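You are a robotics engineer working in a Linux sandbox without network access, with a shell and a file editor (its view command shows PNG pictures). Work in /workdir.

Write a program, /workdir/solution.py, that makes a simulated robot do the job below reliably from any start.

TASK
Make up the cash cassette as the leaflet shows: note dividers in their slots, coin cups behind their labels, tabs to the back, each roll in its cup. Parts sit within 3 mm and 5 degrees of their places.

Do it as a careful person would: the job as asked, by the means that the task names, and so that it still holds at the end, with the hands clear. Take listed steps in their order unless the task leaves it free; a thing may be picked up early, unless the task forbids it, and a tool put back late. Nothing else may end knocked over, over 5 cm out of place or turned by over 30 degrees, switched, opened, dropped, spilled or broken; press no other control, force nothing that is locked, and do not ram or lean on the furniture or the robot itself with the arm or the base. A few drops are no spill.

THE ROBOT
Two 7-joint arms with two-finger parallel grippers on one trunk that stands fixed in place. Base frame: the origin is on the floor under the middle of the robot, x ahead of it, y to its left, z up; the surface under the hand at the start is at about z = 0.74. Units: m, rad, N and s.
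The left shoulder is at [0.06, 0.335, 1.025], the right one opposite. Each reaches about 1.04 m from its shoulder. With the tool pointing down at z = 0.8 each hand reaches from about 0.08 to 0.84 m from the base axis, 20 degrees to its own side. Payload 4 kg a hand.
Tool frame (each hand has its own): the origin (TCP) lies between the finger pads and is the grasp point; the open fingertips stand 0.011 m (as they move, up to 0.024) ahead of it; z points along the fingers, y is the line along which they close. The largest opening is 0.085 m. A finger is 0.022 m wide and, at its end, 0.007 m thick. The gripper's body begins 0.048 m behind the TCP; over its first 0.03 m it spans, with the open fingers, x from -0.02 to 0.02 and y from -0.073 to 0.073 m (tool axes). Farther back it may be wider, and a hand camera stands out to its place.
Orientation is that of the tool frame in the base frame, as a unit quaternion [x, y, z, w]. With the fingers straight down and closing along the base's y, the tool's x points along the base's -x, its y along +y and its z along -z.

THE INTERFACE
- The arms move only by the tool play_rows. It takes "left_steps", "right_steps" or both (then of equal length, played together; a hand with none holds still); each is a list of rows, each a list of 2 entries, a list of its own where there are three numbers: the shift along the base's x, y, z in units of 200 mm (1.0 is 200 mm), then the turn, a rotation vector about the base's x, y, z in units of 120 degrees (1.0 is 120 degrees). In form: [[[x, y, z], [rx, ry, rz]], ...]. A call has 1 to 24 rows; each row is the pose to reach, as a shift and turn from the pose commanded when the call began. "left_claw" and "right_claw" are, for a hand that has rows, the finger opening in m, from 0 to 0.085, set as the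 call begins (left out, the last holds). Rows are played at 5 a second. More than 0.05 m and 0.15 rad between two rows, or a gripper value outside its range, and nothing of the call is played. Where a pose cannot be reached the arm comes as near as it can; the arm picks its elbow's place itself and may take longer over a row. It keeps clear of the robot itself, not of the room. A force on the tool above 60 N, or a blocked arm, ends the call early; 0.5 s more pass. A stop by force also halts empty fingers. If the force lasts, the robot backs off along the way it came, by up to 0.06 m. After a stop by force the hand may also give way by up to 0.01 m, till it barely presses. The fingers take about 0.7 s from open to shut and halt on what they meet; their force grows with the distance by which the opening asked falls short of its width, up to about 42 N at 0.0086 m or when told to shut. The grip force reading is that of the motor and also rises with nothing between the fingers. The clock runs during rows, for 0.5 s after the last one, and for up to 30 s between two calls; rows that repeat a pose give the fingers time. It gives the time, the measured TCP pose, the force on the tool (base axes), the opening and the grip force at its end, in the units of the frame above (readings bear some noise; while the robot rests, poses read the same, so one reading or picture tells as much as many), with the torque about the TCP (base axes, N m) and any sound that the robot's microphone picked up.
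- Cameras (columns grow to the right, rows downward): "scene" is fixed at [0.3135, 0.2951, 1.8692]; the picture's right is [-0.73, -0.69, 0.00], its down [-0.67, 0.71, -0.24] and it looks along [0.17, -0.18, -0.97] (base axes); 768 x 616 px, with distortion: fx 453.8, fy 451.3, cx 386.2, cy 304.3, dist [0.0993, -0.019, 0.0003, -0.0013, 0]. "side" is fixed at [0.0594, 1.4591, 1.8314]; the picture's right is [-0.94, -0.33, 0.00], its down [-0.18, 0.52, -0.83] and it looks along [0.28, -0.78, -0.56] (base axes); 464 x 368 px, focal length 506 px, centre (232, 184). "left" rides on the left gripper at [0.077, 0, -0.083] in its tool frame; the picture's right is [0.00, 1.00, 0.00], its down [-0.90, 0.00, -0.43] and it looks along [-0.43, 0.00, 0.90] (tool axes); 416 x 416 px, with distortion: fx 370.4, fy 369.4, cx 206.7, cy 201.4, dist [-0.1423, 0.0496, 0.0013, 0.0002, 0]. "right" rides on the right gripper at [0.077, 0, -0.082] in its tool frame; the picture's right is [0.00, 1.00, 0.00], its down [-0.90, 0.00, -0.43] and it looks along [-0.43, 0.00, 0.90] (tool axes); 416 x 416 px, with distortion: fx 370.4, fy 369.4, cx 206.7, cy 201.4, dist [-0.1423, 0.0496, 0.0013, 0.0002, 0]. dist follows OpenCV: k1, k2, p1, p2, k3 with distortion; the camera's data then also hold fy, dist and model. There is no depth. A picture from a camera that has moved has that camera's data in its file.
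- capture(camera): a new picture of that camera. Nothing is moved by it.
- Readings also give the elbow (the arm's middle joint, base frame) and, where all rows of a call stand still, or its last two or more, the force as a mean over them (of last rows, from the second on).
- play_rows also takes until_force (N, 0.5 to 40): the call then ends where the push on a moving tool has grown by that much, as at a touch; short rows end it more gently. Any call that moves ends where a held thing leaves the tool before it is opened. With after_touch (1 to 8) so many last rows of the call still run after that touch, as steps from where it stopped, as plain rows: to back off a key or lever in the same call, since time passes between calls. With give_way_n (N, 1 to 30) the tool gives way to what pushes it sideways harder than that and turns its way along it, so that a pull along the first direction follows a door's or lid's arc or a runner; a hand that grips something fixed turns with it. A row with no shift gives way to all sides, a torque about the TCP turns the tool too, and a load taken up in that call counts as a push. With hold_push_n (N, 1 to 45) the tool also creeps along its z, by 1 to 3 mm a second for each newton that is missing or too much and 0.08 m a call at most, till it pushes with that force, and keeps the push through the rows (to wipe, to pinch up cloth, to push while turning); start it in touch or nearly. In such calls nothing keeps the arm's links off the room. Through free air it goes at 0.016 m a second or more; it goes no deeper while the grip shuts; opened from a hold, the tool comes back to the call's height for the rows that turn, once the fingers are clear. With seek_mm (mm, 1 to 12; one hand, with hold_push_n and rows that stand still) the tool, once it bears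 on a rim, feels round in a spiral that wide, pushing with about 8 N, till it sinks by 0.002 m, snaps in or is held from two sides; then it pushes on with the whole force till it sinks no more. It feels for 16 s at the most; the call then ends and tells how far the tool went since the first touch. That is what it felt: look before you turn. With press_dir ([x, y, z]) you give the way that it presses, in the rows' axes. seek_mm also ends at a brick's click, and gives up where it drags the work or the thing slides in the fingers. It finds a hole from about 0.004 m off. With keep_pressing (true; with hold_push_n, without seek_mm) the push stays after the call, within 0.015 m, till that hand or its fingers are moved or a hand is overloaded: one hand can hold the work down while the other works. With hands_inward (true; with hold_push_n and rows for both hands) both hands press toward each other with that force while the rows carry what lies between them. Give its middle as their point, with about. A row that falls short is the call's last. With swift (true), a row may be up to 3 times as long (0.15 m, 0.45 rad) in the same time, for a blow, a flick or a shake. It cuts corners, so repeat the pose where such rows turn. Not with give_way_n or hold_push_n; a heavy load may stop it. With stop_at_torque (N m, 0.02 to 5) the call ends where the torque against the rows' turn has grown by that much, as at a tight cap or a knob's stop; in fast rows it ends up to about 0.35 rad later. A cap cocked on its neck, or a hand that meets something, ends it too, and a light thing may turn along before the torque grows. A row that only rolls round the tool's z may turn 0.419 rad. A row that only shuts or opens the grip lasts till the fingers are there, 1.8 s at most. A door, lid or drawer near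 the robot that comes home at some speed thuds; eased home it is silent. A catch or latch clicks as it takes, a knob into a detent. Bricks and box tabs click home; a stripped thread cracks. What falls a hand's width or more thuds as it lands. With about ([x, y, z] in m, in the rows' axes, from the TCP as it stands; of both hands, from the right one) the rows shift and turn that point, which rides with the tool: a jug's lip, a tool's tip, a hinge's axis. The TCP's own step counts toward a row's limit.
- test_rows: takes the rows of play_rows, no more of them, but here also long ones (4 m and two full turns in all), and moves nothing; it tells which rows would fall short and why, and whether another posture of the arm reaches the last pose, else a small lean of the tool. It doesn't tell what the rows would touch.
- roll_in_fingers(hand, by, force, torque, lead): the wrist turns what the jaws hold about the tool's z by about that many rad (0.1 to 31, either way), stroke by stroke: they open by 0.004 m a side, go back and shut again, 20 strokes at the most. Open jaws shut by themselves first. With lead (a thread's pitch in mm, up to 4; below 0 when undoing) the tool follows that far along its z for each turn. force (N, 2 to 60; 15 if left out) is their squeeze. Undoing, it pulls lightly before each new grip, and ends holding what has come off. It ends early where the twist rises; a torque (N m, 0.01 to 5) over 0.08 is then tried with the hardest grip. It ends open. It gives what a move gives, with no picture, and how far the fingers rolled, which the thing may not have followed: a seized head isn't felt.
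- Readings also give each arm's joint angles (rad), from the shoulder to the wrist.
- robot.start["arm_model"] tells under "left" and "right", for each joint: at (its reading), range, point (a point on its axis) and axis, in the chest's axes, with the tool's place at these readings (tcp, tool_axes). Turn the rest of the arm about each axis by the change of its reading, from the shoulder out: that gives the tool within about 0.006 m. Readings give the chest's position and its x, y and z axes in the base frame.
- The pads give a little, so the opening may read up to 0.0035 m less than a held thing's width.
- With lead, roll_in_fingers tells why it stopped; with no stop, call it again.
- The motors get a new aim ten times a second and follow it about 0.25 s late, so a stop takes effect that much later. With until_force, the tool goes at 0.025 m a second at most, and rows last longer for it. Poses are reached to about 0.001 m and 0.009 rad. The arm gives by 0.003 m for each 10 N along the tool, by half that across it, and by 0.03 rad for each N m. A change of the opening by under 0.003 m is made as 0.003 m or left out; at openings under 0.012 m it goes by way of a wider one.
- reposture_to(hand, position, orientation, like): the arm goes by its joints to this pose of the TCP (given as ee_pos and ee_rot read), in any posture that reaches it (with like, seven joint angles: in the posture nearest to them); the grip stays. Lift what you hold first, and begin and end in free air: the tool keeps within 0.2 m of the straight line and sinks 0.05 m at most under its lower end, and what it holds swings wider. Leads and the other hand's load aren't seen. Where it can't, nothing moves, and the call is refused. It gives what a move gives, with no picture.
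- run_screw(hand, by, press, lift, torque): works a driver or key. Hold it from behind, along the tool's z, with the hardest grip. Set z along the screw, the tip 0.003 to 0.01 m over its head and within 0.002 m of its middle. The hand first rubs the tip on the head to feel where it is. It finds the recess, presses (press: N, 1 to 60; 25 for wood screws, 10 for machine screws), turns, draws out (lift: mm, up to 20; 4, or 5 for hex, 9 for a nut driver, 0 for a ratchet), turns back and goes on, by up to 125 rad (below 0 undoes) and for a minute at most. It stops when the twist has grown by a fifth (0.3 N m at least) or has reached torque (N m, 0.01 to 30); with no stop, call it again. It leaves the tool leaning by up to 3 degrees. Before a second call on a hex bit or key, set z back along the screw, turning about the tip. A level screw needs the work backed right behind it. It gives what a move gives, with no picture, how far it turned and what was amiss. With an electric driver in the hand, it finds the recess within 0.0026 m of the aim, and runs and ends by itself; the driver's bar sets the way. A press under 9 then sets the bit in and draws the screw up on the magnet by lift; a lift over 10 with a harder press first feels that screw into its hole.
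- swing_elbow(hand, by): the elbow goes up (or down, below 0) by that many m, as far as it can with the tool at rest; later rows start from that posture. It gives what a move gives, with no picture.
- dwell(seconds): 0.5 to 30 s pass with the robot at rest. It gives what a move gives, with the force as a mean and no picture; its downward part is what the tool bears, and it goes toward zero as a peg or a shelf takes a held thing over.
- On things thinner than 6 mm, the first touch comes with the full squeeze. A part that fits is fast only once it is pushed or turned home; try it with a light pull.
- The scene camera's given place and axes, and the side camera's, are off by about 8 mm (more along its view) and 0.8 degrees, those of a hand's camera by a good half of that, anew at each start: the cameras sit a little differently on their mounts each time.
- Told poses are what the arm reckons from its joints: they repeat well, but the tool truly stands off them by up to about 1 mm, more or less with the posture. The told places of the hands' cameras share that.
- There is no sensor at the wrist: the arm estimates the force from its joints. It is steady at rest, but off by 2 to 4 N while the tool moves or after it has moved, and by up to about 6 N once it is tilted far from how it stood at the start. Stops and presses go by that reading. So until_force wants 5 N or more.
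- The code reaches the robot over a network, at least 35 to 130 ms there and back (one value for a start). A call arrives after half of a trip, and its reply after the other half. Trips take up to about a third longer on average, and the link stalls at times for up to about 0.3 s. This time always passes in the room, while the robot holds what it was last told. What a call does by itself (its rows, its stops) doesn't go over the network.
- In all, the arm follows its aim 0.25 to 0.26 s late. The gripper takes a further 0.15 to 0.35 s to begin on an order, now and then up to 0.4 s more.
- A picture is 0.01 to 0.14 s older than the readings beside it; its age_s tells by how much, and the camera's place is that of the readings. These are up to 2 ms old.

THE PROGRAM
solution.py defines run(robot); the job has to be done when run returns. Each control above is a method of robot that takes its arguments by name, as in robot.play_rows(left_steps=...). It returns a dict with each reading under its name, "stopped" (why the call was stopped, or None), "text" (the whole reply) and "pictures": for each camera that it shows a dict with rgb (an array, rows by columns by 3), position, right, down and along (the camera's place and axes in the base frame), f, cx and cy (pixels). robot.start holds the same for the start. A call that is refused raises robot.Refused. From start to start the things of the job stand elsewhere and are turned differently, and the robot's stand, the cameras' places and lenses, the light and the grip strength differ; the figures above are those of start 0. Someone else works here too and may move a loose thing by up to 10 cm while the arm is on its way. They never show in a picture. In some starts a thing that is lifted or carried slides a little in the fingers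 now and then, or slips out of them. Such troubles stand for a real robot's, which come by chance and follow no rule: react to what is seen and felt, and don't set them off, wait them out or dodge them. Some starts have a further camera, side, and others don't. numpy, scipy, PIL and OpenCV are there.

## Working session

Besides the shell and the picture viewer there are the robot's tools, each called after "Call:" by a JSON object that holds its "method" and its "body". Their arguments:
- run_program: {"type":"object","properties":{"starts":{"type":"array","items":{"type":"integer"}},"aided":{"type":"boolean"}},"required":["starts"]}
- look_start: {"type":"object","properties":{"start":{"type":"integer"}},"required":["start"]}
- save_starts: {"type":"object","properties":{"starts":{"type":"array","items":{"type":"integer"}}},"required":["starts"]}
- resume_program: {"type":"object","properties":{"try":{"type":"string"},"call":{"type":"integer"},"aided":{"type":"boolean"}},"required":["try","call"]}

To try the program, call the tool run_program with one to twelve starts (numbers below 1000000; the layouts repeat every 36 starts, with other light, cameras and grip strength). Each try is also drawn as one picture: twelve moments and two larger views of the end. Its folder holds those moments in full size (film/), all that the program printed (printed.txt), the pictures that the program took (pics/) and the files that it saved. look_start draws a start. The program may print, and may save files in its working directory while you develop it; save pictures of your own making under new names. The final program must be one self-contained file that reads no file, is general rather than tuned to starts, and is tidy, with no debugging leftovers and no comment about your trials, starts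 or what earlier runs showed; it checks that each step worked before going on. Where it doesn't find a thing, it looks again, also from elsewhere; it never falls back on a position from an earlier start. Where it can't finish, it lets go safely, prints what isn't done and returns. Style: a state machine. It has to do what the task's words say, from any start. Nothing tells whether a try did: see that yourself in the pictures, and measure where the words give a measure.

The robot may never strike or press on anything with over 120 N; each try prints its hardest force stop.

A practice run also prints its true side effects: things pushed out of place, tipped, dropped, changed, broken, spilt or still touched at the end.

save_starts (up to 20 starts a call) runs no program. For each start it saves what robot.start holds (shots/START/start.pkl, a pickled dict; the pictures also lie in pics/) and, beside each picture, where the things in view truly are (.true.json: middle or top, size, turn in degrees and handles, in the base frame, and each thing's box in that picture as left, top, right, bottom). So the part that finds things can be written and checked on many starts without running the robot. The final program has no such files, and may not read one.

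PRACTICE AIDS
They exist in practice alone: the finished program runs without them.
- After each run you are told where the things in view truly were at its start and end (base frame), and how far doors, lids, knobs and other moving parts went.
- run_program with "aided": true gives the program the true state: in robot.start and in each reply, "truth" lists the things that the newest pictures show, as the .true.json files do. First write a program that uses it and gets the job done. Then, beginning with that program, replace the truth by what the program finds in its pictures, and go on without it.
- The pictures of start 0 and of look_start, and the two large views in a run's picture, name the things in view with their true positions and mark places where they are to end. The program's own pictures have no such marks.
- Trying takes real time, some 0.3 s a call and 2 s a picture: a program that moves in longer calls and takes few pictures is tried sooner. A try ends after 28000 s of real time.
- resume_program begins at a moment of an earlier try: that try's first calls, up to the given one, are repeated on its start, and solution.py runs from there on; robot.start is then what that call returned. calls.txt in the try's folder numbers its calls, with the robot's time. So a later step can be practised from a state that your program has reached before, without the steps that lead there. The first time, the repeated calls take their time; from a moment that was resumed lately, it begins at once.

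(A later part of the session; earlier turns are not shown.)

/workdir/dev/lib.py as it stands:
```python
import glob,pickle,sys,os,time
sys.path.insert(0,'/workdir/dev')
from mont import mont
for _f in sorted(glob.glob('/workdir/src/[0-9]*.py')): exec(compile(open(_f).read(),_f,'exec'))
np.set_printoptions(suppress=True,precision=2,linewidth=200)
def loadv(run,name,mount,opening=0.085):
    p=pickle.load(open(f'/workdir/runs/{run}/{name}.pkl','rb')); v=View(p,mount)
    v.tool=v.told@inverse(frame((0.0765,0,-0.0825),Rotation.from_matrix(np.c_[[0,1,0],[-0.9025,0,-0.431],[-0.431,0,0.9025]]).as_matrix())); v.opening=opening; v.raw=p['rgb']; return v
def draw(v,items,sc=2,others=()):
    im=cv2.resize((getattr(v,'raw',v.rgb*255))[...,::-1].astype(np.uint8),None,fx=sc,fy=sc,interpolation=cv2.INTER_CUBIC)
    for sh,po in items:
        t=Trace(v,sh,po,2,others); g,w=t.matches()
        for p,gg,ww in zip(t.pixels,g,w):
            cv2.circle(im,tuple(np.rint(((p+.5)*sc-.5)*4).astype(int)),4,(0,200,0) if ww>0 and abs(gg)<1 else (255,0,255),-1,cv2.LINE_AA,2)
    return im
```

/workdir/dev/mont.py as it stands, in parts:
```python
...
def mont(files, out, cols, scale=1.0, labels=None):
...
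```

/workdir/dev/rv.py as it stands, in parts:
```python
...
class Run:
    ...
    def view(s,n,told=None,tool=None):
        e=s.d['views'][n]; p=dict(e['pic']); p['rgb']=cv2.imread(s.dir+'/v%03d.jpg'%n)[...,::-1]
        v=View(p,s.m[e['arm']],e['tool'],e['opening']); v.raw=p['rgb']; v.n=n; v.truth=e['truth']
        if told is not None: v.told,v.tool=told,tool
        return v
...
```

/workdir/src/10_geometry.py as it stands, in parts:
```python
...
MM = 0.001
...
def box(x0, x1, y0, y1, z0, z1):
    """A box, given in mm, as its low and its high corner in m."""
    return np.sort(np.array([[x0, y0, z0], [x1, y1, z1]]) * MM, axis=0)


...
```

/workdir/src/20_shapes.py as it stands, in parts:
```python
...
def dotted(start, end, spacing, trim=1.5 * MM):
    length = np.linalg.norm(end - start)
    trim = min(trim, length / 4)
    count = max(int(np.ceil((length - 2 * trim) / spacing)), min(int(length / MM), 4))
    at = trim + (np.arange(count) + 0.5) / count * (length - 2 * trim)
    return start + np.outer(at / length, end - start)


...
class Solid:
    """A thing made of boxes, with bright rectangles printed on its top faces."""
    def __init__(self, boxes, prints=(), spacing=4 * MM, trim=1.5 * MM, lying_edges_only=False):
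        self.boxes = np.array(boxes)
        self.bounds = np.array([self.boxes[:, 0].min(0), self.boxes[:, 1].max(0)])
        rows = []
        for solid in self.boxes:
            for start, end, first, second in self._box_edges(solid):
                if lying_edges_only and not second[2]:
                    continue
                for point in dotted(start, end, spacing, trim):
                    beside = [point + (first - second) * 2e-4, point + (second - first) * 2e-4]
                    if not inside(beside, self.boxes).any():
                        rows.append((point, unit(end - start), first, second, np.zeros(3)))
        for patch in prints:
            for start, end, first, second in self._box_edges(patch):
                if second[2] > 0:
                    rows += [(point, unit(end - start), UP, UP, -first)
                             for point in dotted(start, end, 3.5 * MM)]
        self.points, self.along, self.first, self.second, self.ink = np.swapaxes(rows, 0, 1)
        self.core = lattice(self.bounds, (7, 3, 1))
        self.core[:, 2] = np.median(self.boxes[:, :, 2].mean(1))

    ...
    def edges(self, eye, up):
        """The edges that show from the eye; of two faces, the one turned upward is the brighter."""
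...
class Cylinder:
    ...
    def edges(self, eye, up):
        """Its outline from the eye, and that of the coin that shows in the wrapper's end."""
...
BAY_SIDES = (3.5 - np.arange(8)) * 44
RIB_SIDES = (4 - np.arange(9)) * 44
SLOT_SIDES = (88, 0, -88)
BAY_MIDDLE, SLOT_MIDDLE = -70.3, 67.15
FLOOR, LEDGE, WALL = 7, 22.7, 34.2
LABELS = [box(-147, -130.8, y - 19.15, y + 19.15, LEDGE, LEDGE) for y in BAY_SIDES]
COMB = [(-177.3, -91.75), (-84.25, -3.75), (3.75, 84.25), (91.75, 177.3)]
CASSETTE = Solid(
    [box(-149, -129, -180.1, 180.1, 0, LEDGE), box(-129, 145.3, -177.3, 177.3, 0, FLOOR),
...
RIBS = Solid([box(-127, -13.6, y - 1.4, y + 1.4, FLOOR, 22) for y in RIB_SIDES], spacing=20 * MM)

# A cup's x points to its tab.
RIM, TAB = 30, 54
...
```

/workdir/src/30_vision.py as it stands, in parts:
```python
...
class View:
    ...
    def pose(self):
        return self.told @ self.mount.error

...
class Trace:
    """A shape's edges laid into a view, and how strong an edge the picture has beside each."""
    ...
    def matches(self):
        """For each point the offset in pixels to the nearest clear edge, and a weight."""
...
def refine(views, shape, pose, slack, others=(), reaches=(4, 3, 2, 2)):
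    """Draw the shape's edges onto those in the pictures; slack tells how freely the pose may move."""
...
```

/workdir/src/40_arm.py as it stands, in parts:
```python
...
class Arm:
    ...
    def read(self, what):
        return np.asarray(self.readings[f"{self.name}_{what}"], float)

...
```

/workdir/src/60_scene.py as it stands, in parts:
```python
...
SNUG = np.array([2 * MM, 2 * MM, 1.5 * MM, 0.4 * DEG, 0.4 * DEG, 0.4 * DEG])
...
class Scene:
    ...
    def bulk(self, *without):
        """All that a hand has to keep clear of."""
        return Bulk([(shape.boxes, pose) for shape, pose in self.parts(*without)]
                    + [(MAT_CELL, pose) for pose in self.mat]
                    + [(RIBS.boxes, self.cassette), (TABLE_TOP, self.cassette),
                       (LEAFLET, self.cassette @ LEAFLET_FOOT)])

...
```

```bash
cd /workdir && X='anchor|fingers|update|STOP.*force' W=135 dev/lg 007_start1 '1 CT CUP' '20 CT CUP try 2' | head -60; X='anchor|fingers|update|STOP.*force|carry>' W=135 dev/lg 007_start10 '20 CT CUP' '' | grep -v 'feel stop' | head -100
```

```text
1 CT CUP try 1 #176 t302
 fit v[72] q0.71 s0.93 tint0.99 d [-0.1 -0.1 0. 0. 0. 0.1] err[0.2 0.2 0.] yaw0 tilt0
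 plan>GRASP #179 left tip[0. -18.7 19.3] pitch0 spin2>-0 cost0.1
 carry>ALIGN #185 F[0. 1.5 -0.3] w2.7
 fit v[74] q0.86 s0.60 tint0.73 d [0.6 0.2 -0.5 0.1 -0.3 -0.2] err[-0.2 0.6 -0.3] yaw-0 tilt0
 fit v[75] q0.79 s0.60 tint0.82 d [0.3 -0.1 0.4 0. -0.2 -0.1] err[-0.4 0.6 -0.2] yaw0 tilt0
 lower>RELEASE #190 F[-1.5 1.5 5.8] w2.7
 fit v[76] q0.65 s0.75 tint0.96 d [-1.9 0.2 0.9 0.8 4.3 0.2] err[0.9 0.2 -2.2] yaw0 tilt0
 check>CHOOSE #193 off 2.1 mm 4.4 deg
2 CT CUP try 1 #193 t338
 fit v[77] q0.99 s0.95 tint0.99 d [0.4 0.1 0. 0. 0. -0.1] err[0.2 -0.1 0.] yaw0 tilt0
 plan>GRASP #195 left tip[0. -18.7 19.3] pitch0 spin10>-0 cost0.0
 carry>ALIGN #201 F[-0.8 0.8 1.5] w2.7
 fit v[79] q0.88 s0.58 tint0.73 d [-0.3 -0.3 0.2 -0.4 0.2 -0.] err[-0.1 0.3 -0.6] yaw-0 tilt0
 fit v[80] q0.90 s0.58 tint0.73 d [0.3 0.2 -0.1 0.5 -0.1 -0.3] err[-0.4 0.1 -0.3] yaw-0 tilt0
 lower>RELEASE #206 F[0.2 1.5 4.3] w2.7
 fit v[81] q0.95 s0.79 tint1.00 d [-0.3 -0.6 2.7 -0.7 -0.2 0.1] err[0.3 0.1 -0.3] yaw0 tilt0
 check>CHOOSE #209 off 2.8 mm 0.7 deg
5 CT CUP try 1 #209 t369
 fit v[82] q1.00 s0.95 tint1.00 d [-0. 0.1 0. 0. 0. -0.1] err[-0.3 0.1 0.] yaw0 tilt0
 plan>GRASP #211 left tip[0. -18.7 19.3] pitch0 spin11>-0 cost0.0
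 carry>ALIGN #217 F[0.7 1.3 0.2] w2.7
 fit v[84] q0.88 s0.60 tint1.00 d [-0.2 -0.2 -0.9 -0.2 0.1 -0.1] err[-0.3 -0.1 -0.4] yaw0 tilt0
 fit v[85] q0.97 s0.59 tint1.00 d [-0.2 0.3 -0.4 0.4 0.2 -0.2] err[-0. 0.5 -0.8] yaw-1 tilt0
 lower>RELEASE #222 F[0.1 -0.1 4.] w2.7
 fit v[86] q0.96 s0.77 tint1.00 d [-0.6 -0.1 2.4 0.6 0.4 0.] err[-0.8 0.1 -0.6] yaw0 tilt0
 check>CHOOSE #225 off 2.5 mm 0.7 deg
10 CT CUP try 1 #225 t398
 fit v[87] q0.99 s0.93 tint1.00 d [0.2 0.2 0. 0. 0. -0.] err[-0.1 -0.1 0.] yaw-0 tilt0
 plan>GRASP #227 left tip[0. -18.7 19.3] pitch0 spin-2>-0 cost0.0
 carry>ALIGN #233 F[-0.3 1.2 -1.5] w2.7
 fit v[89] q0.97 s0.58 tint1.00 d [-0.4 0.3 -5.9 0.4 0.8 -0.2] err[0.3 0.4 0.1] yaw-0 tilt1
 fit v[90] q0.99 s0.58 tint1.00 d [-0.1 -0.1 -0.2 0.1 -0.1 -0.1] err[-0.1 0.3 -0.3] yaw0 tilt0
 lower>RELEASE #238 F[-1.5 0.6 5.8] w2.7
 fit v[91] q0.95 s0.77 tint1.00 d [0.6 0.1 1.8 0.8 -1. -0.2] err[0.8 0.2 -1.2] yaw-0 tilt0
 check>CHOOSE #241 off 1.9 mm 1.3 deg
20 CT CUP try 1 #241 t426
 fit v[92] q0.99 s0.94 tint1.00 d [0.1 0.6 0. 0. 0. 0.] err[-0.3 0.2 0.] yaw-0 tilt0
 plan>GRASP #243 left tip[0.1 -18.7 23.8] pitch24 spin4>-0 cost0.9
 #249 STOP  6 (left hand): LEFT THE TOOL
 carry>FIND #251 F[1.6 0. -1.3] w12.8
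20 CT CUP try 1 #386 t580
 fit v[152] q0.96 s1.00 tint1.00 d [0.1 -0.2 0. 0. 0. 0.1] err[0.5 -1.4 0.] yaw0 tilt0
 plan>GRASP #388 left tip[0. -18.7 19.3] pitch0 spin0>180 cost0.5
 fit v[154] q0.96 s0.48 tint0.98 d [-0.7 -0.9 -1.5 1.2 0.5 -0.5] err[-0.3 -1.3 -1.5] yaw-1 tilt0
 fit v[155] q0.95 s0.46 tint1.00 d [0. -0.1 0.1 0.3 -0.1 -0.1] err[-0.1 -2. -1.] yaw-0 tilt1
 lower>RELEASE #400 F[1.4 0.1 2.5] w2.7
 fit v[156] q0.98 s0.87 tint1.00 d [-0. -0.3 2.5 -0.3 -0.1 0.] err[-0.9 -2.1 -0.5] yaw-0 tilt0
 check>CHOOSE #403 off 2.5 mm 0.3 deg
50 CT CUP try 1 #403 t613
 fit v[157] q1.00 s0.96 tint0.96 d [-0.5 0.1 0. 0. 0. -0.] err[-0.1 -1.4 0.] yaw0 tilt0
 plan>GRASP #406 left tip[0. -18.7 19.3] pitch0 spin-9>-0 cost0.0
 fit v[159] q0.78 s0.60 tint1.00 d [-2.6 0.6 -8. -0.1 -0.4 -0.7] err[-3. 0.1 -7.4] yaw-1 tilt0
 fit v[160] q0.96 s0.59 tint1.00 d [1.6 -0.6 7.5 0.2 0.7 0.2] err[-1.4 0.1 0.2] yaw-0 tilt0
 fit v[161] q0.96 s0.59 tint1.00 d [0. -0. 0.1 -0.1 0. 0.1] err[-1.1 0.2 -0.5] yaw0 tilt0
 lower>RELEASE #420 F[0.1 4. 4.4] w3.1
 fit v[162] q0.98 s0.76 tint1.00 d [-1. -0.1 2. 0.4 0.8 0.1] err[-1.6 -2.2 -1.] yaw-1 tilt0
 check>CHOOSE #423 off 2.3 mm 0.9 deg
1 EURO CUP try 1 #423 t652
 fit v[163] q0.97 s0.86 tint1.00 d [0.2 0.2 0. 0. 0. -0.] err[0.8 -1.3 0.] yaw-0 tilt0
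 plan>GRASP #425 left tip[0. -18.7 19.3] pitch0 spin-6>-0 cost0.0
 fit v[165] q0.93 s0.59 tint1.00 d [-1.3 0.2 0. 0.3 0.1 -0.3] err[-1. -0.4 -0.3] yaw-0 tilt0
 fit v[166] q0.95 s0.59 tint1.00 d [-0.4 0.4 0.3 0. -0. -0.5] err[-2.3 0.8 -0.6] yaw-1 tilt0
 fit v[167] q0.94 s0.59 tint1.00 d [2.2 -0.9 -0.5 0.2 -0.1 0.4] err[0.3 -0.7 -1.1] yaw-0 tilt1
 fit v[168] q0.75 s0.58 tint1.00 d [-1.6 0.3 3.5 0.1 0.4 -0.2] err[-1.2 -0.3 2.7] yaw-1 tilt0
 lower>ALIGN #442 F[1.4 -1.2 -1.1] w2.7
 fit v[169] q0.91 s0.53 tint1.00 d [1.4 0.3 -3.2 0.2 -0.4 0.3] err[-0.3 -0.7 -0.8] yaw-0 tilt1
 fit v[170] q0.96 s0.57 tint1.00 d [-0.7 0.8 1.1 -0.2 0.2 -0.3] err[-0.6 0.9 0.2] yaw-0 tilt1
 fit v[171] q0.95 s0.57 tint1.00 d [-0.1 -0.2 0.1 -0. 0.1 -0.] err[-1.4 0.6 0.7] yaw-0 tilt1
 lower>ALIGN #450 F[0.9 0. -1.9] w2.7
 fit v[172] q0.93 s0.59 tint1.00 d [-0. 0.2 -0.2 0.2 0. 0.1] err[-1.1 0.9 0.5] yaw-0 tilt1
 fit v[173] q0.95 s0.56 tint1.00 d [1.1 -0.8 -1.4 0.2 -0.1 0.2] err[0.2 -0.5 -1.3] yaw-0 tilt1
 fit v[174] q0.96 s0.59 tint1.00 d [-2.3 0.8 0.7 -0.4 0.1 -0.3] err[-1.8 0.8 0.1] yaw-0 tilt1
 fit v[175] q0.92 s0.56 tint1.00 d [2.1 -1. -1.1 0.1 -0.2 0.2] err[-0.2 -0.6 -1.6] yaw-0 tilt1
 lower>RELEASE #459 F[1.8 0.7 2.1] w3.1
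 fit v[176] q0.96 s0.79 tint1.00 d [-1. 0.4 2.9 0.2 0.5 0.5] err[-2. -1.7 -0.1] yaw-1 tilt0
 check>CHOOSE #462 off 3.1 mm 0.7 deg
2 EURO CUP try 1 #462 t711
 fit v[177] q0.99 s0.94 tint0.96 d [0.1 0.4 0. 0. 0. 0.] err[-0.5 -0.9 0.] yaw-0 tilt0
 plan>GRASP #464 left tip[53.7 0. 33.8] pitch0 spin-86>-90 cost1.1
 fit v[179] q0.97 s0.41 tint1.00 d [0.2 2.1 -3.5 1. -0.6 179.9] err[0.8 1.3 -2.6] yaw-180 tilt0
 fit v[180] q0.88 s0.39 tint1.00 d [-0.7 -1.9 0.8 -0.5 -0.3 -0.1] err[-1.9 -3.4 -2.] yaw179 tilt1
 lower>RELEASE #480 F[-0.9 -1.6 1.5] w2.7 TWISTED [0.6 0.9 -0.4 1.2 0.3 1.1 -2.6]
 fit v[181] q0.97 s0.57 tint1.00 d [-3.3 0.1 3.1 0.2 0.1 -0.1] err[-5.5 -1.9 0.1] yaw180 tilt0
 check>CHOOSE #483 off 4.5 mm 0.2 deg
1 CT ROLL try 1 #483 t765
 fit v[182] q0.83 s1.00 tint0.82 d [0.5 -0.3 0. 0. 0. -0.1] err[-2.8 0. 0.1] yaw0 tilt90
 plan>GRASP #486 right tip[-0. 0. -4.] pitch8 spin-1>-0 cost4.9
 grasp>FIND #492 
1 CT ROLL try 2 #492 t784
 fit v[184] q0.96 s1.00 tint0.82 d [-0.2 0.1 0. 0. 0. 0.1] err[-2.8 -0. -2.1] yaw1 tilt90
 plan>GRASP #494 right tip[0. 0. -4.5] pitch0 spin-0>-0 cost5.4
 fit v[186] q0.81 s0.55 tint0.42 d [2.1 0.3 -6.1 -0. -7.2 0.5] err[-3.6 0.1 -5.9] yaw0 tilt90
 fit v[187] q0.77 s0.57 tint0.41 d [-5.1 0.2 6.3 -0. -6. 0.3] err[1.8 -1.3 -0.6] yaw0 tilt97
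 fit v[188] q0.79 s0.63 tint0.37 d [-5.9 0.1 6.6 -0. 6.1 -0.6] err[8. -1.1 6.2] yaw-2 tilt103
 fit v[189] q0.62 s0.68 tint0.34 d [-6. -0.1 1.7 -0. -6.7 0.1] err[14. -1.5 7.4] yaw-0 tilt97
 lower>RELEASE #510 F[-1.7 1.6 -1.7] w16.4
 fit v[190] q0.91 s1.00 tint0.77 d [9. -1.6 -0.4 -0. -1.9 1.4] err[-2.1 -0.3 -4.1] yaw0 tilt90
 check>CHOOSE #513 off 9.1 mm 2.4 deg
2 CT ROLL try 1 #513 t817
 fit v[191] q0.71 s1.00 tint0.99 d [-6.7 -1. 0. 0. 0. 0.4] err[-0.3 1.2 -0.7] yaw1 tilt90
 plan>GRASP #515 right tip[0. 0. -4.6] pitch0 spin-0>-0 cost4.8
 fit v[193] q0.53 s0.59 tint0.51 d [9.3 -0. -13. 0. -8.8 -0.1] err[-11. 0.1 -14.1] yaw-0 tilt90
 fit v[194] q0.73 s0.54 tint0.46 d [-2.5 0.2 12.8 -0. 12.9 -0.2] err[-5.7 0.1 -2.] yaw0 tilt99
 fit v[195] q0.79 s0.55 tint0.56 d [2.4 0.3 -6.9 -0. -7.7 0.5] err[-9.4 -0.4 -8.1] yaw0 tilt86
 fit v[196] q0.88 s0.55 tint0.56 d [-6.2 0.1 9.6 -0. 4.9 -0.3] err[-2.3 -1.1 0.5] yaw1 tilt93
 lower>RELEASE #531 F[0.3 1.6 0.] w18.7
 fit v[197] q0.92 s0.86 tint0.97 d [1. 0.7 -2.9 -0. 3.4 -0.4] err[-2.4 -1.7 -3.3] yaw-1 tilt90
 check>CHOOSE #534 off 3.1 mm 3.5 deg
5 CT ROLL try 1 #534 t855
 fit v[198] q0.96 s1.00 tint0.95 d [0. -0.6 0. 0. 0. 0.4] err[-1.4 0. -0.4] yaw0 tilt90
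 plan>GRASP #536 right tip[0. 0. -4.7] pitch0 spin-1>-0 cost4.8
 fit v[200] q0.89 s0.61 tint1.00 d [-0.7 -0.1 0.5 0. -0.6 0.1] err[-1.9 -0.4 0.5] yaw-0 tilt90
 fit v[201] q0.94 s0.46 tint1.00 d [2.2 0. 0.9 0. 1.4 0.] err[0.2 -0.2 1.] yaw0 tilt89
 fit v[202] q0.80 s0.59 tint1.00 d [-1.9 -0.3 -0.5 0. -1.1 -0.1] err[-0.9 -0.4 0.1] yaw-0 tilt91
 fit v[203] q0.89 s0.46 tint1.00 d [1.9 -0.2 0.6 0. 1.1 0.1] err[0.8 -1. 1.] yaw-0 tilt89
 lower>RELEASE #551 F[-1.8 2. -0.7] w21.5
 fit v[204] q0.84 s0.59 tint0.85 d [-3.6 1.9 -3.3 0. 5.1 0.1] err[-4.1 -1.1 -7.4] yaw1 tilt90
 check>CHOOSE #554 off 5.2 mm 5.1 deg
10 CT ROLL try 1 #554 t886
 fit v[205] q0.97 s1.00 tint1.00 d [7.1 0.1 0. 0. 0. 0.2] err[-1.9 0.2 -0.2] yaw1 tilt90
 plan>GRASP #556 right tip[0. 0. -4.6] pitch0 spin-0>-0 cost3.9
 fit v[207] q0.93 s0.56 tint1.00 d [0.8 -0.1 -0.3 -0. -1. -0.4] err[-1.5 -0.4 0.4] yaw-1 tilt90
 fit v[208] q0.74 s0.54 tint1.00 d [-10.2 -0.1 -9.7 -0. 2.2 -0.] err[-11.3 -0.9 -9.] yaw-0 tilt89
 fit v[209] q0.97 s0.40 tint1.00 d [11.8 0.2 10. 0. -0.5 -0.] err[1.2 -0.8 0.9] yaw-0 tilt91
 fit v[210] q0.69 s0.54 tint1.00 d [-9.2 0.1 -2.7 0. -6.1 -0.1] err[-8.3 -0.9 -2.] yaw-0 tilt91
 lower>RELEASE #571 F[0. 2.1 0.4] w19.9
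 fit v[211] q0.87 s0.85 tint0.86 d [1.8 1.5 0.1 -0. -6.5 0.4] err[-5.8 -1.5 -3.8] yaw-1 tilt90
 check>CHOOSE #574 off 2.4 mm 6.5 deg
20 CT ROLL try 1 #574 t918
 fit v[212] q0.92 s1.00 tint1.00 d [0.3 -0.8 0. 0. 0. 0.1] err[-1.5 0.1 0.] yaw1 tilt90
 plan>GRASP #576 right tip[0. 0. -4.7] pitch0 spin-0>-0 cost4.0
 fit v[214] q0.87 s0.60 tint0.58 d [3.7 -0.2 7.9 -0. -7.4 0.3] err[1.2 -0.3 7.2] yaw-0 tilt90
 fit v[215] q0.91 s0.45 tint0.72 d [-3.5 -0.4 -9.8 -0. 12.2 -0.1] err[-1.3 -0.6 -2.6] yaw-0 tilt83
 fit v[216] q0.69 s0.50 tint0.47 d [7.7 0.6 9. 0. -4.6 -0.5] err[6.7 -0.6 5.9] yaw-1 tilt95
 fit v[217] q0.72 s0.55 tint0.53 d [7.4 -0.1 4.8 0. 2.8 0.1] err[14.3 -0.1 10.7] yaw-1 tilt91
 lower>RELEASE #591 F[5.6 0.8 0.6] w22.2
 fit v[218] q0.80 s0.77 tint0.90 d [-13. 0.3 0.5 -0. -1.6 0.] err[-6.8 -1.6 -3.1] yaw-1 tilt90
 check>CHOOSE #594 off 13.0 mm 1.6 deg
50 CT ROLL try 1 #594 t953
 fit v[219] q0.96 s1.00 tint1.00 d [-0.5 0.5 0. 0. 0. -0.2] 
```

```bash
cd /workdir && python3 - <<'E'
import re
p='src/20_shapes.py'; s=open(p).read()
a=s.index("CASSETTE = Solid("); b=s.index("# A cup's x points")
s=s[:a]+'''BAY_FLOORS = [box(-127, -13.6, y - 20.4, y + 20.4, FLOOR + 0.5, FLOOR + 0.5) for y in BAY_SIDES]
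CASSETTE = Solid(
    [box(-149, -129, -180.1, 180.1, 0, LEDGE), box(-129, 145.3, -177.3, 177.3, 0, FLOOR),
     box(-129, 148.7, -180.1, -177.3, 0, WALL), box(-129, 148.7, 177.3, 180.1, 0, WALL),
     box(-13.6, -10.9, -177.3, 177.3, FLOOR, WALL), box(145.3, 148.7, -177.3, 177.3, 0, WALL)]
    + [box(x0, x1, y0, y1, FLOOR, WALL) for x0, x1 in ((-10.9, -5.9), (139.7, 145.3)) for y0, y1 in COMB]
    + [box(-129, -13.6, y - 0.65, y + 0.65, FLOOR, RIB) for y in BAY_SIDES[1:] + 22],
    prints=LABELS + BAY_FLOORS, spacing=5 * MM, lying_edges_only=True)

'''+s[b:]
s=s.replace("RIB_SIDES = (4 - np.arange(9)) * 44\n","").replace("FLOOR, LEDGE, WALL = 7, 22.7, 34.2","FLOOR, RIB, LEDGE, WALL = 7, 21.4, 22.7, 34.2")
s=s.replace("for point in dotted(start, end, 3.5 * MM)]","for point in dotted(start, end, spacing)]")
open(p,'w').write(s)
p='src/60_scene.py'; s=open(p).read()
s=s.replace("(RIBS.boxes, self.cassette), ","")
open(p,'w').write(s)
E
cd dev; cat > t.py <<'E'
from rv import *
print(len(CASSETTE.points))
G={}
for r in('007_start10','007_start1'):
    R=Run(r)
    for n,e in R.d['views'].items():
        if n>24 or e['opening']<.08: continue
        v=R.view(n); f=refine([v],CASSETTE,R.cas,SNUG)
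        if f.quality<.6 or f.share<.4 or v.pose[2,3]>1.08: continue
        print('%.2f'%f.quality,end=' ')
        t=Trace(v,CASSETTE,f.pose,3); g,ww=t.matches()
        for p,a,s,gg,w in zip(t.edges.points/MM,t.edges.along,t.slopes,g,ww):
            k=('x',round(p[0],1),round(p[2],1)) if abs(a[1])>.9 else ('y',round(abs(p[1]),1),round(p[2],1))
            if k[0]=='y' and k[1]<170: continue
            G.setdefault(k,[]).append((s[0]*MM if k[0]=='x' else s[1]*MM*np.sign(p[1]),s[2]*MM,gg,w))
print()
for k,v in sorted(G.items()):
    v=np.array(v); m=v[:,3]>0
    if m.sum()<30: continue
    x=least_squares(lambda x:np.r_[(v[m,:2]@x-v[m,2])*v[m,3],x*.3],[0,0],loss='cauchy',f_scale=.2).x
    print(k,len(v),'hit%.2f'%m.mean(),x,'mad %.2f'%np.median(abs(v[m,:2]@x-v[m,2])))
E
python3 t.py
```

```text
1977
0.82 0.84 0.84 0.88 0.81 0.89 0.80 0.83 0.79 0.85 0.78 0.86 0.80 0.85 0.78 0.83 
('x', np.float64(-149.0), np.float64(22.7)) 773 hit1.00 [-0.04 -0.01] mad 0.12
('x', np.float64(-147.0), np.float64(22.7)) 691 hit1.00 [-0.24 -0.6 ] mad 0.13
('x', np.float64(-130.8), np.float64(22.7)) 705 hit1.00 [-0.02  0.07] mad 0.13
('x', np.float64(-129.0), np.float64(22.7)) 795 hit0.98 [0.53 3.52] mad 0.38
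('x', np.float64(-127.0), np.float64(7.5)) 679 hit1.00 [0.28 0.34] mad 0.09
('x', np.float64(-13.6), np.float64(7.5)) 557 hit0.74 [-1.71 -0.04] mad 0.12
('x', np.float64(-13.6), np.float64(34.2)) 833 hit1.00 [-0.01 -0.05] mad 0.06
('x', np.float64(-10.9), np.float64(34.2)) 35 hit1.00 [ 0.03 -0.04] mad 0.17
('x', np.float64(-5.9), np.float64(34.2)) 735 hit0.85 [-0.01  0.12] mad 0.15
('y', np.float64(173.2), np.float64(22.7)) 51 hit1.00 [0.01 0.32] mad 0.10
('y', np.float64(174.4), np.float64(7.5)) 449 hit0.98 [-0.07  0.2 ] mad 0.09
('y', np.float64(177.3), np.float64(34.2)) 558 hit1.00 [ 0.24 -0.17] mad 0.13
('y', np.float64(180.1), np.float64(22.7)) 49 hit1.00 [-0.16 -0.21] mad 0.11
('y', np.float64(180.1), np.float64(34.2)) 537 hit1.00 [ 0.01 -0.48] mad 0.32
```

```bash
cd /workdir && sed -i 's/box(-127, -13.6, y - 20.4/box(-126.8, -15.3, y - 20.4/; s/box(-149, -129, -180.1/box(-149, -128, -180.1/; s/box(-129, /box(-128, /g; s/BAY_MIDDLE, SLOT_MIDDLE = -70.3/BAY_MIDDLE, SLOT_MIDDLE = -71/' src/20_shapes.py && cd dev && python3 t.py | grep -E "128|15.3|^0" ; cat > t2.py <<'E'
from rv import *
R=Run('007_start10'); ims=[]
for n,(x,y) in ((4,(40,40)),(6,(230,220)),(7,(150,230)),(7,(290,60))):
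    v=R.view(n); ims.append(cv2.resize((255*(v.raw[y:y+110,x:x+110,::-1]/255.)**.5).astype(np.uint8),None,fx=4,fy=4,interpolation=cv2.INTER_CUBIC))
mont(ims,'/workdir/view/a.png',4,1)
E
python3 t2.py
```

```text
0.84 0.84 0.85 0.90 0.83 0.89 0.80 0.85 0.82 0.84 0.79 0.87 0.82 0.85 0.79 0.85 
('x', np.float64(-128.0), np.float64(22.7)) 799 hit0.61 [-0.77  0.7 ] mad 0.28
('x', np.float64(-15.3), np.float64(7.5)) 561 hit0.93 [-0.01 -0.05] mad 0.15
```

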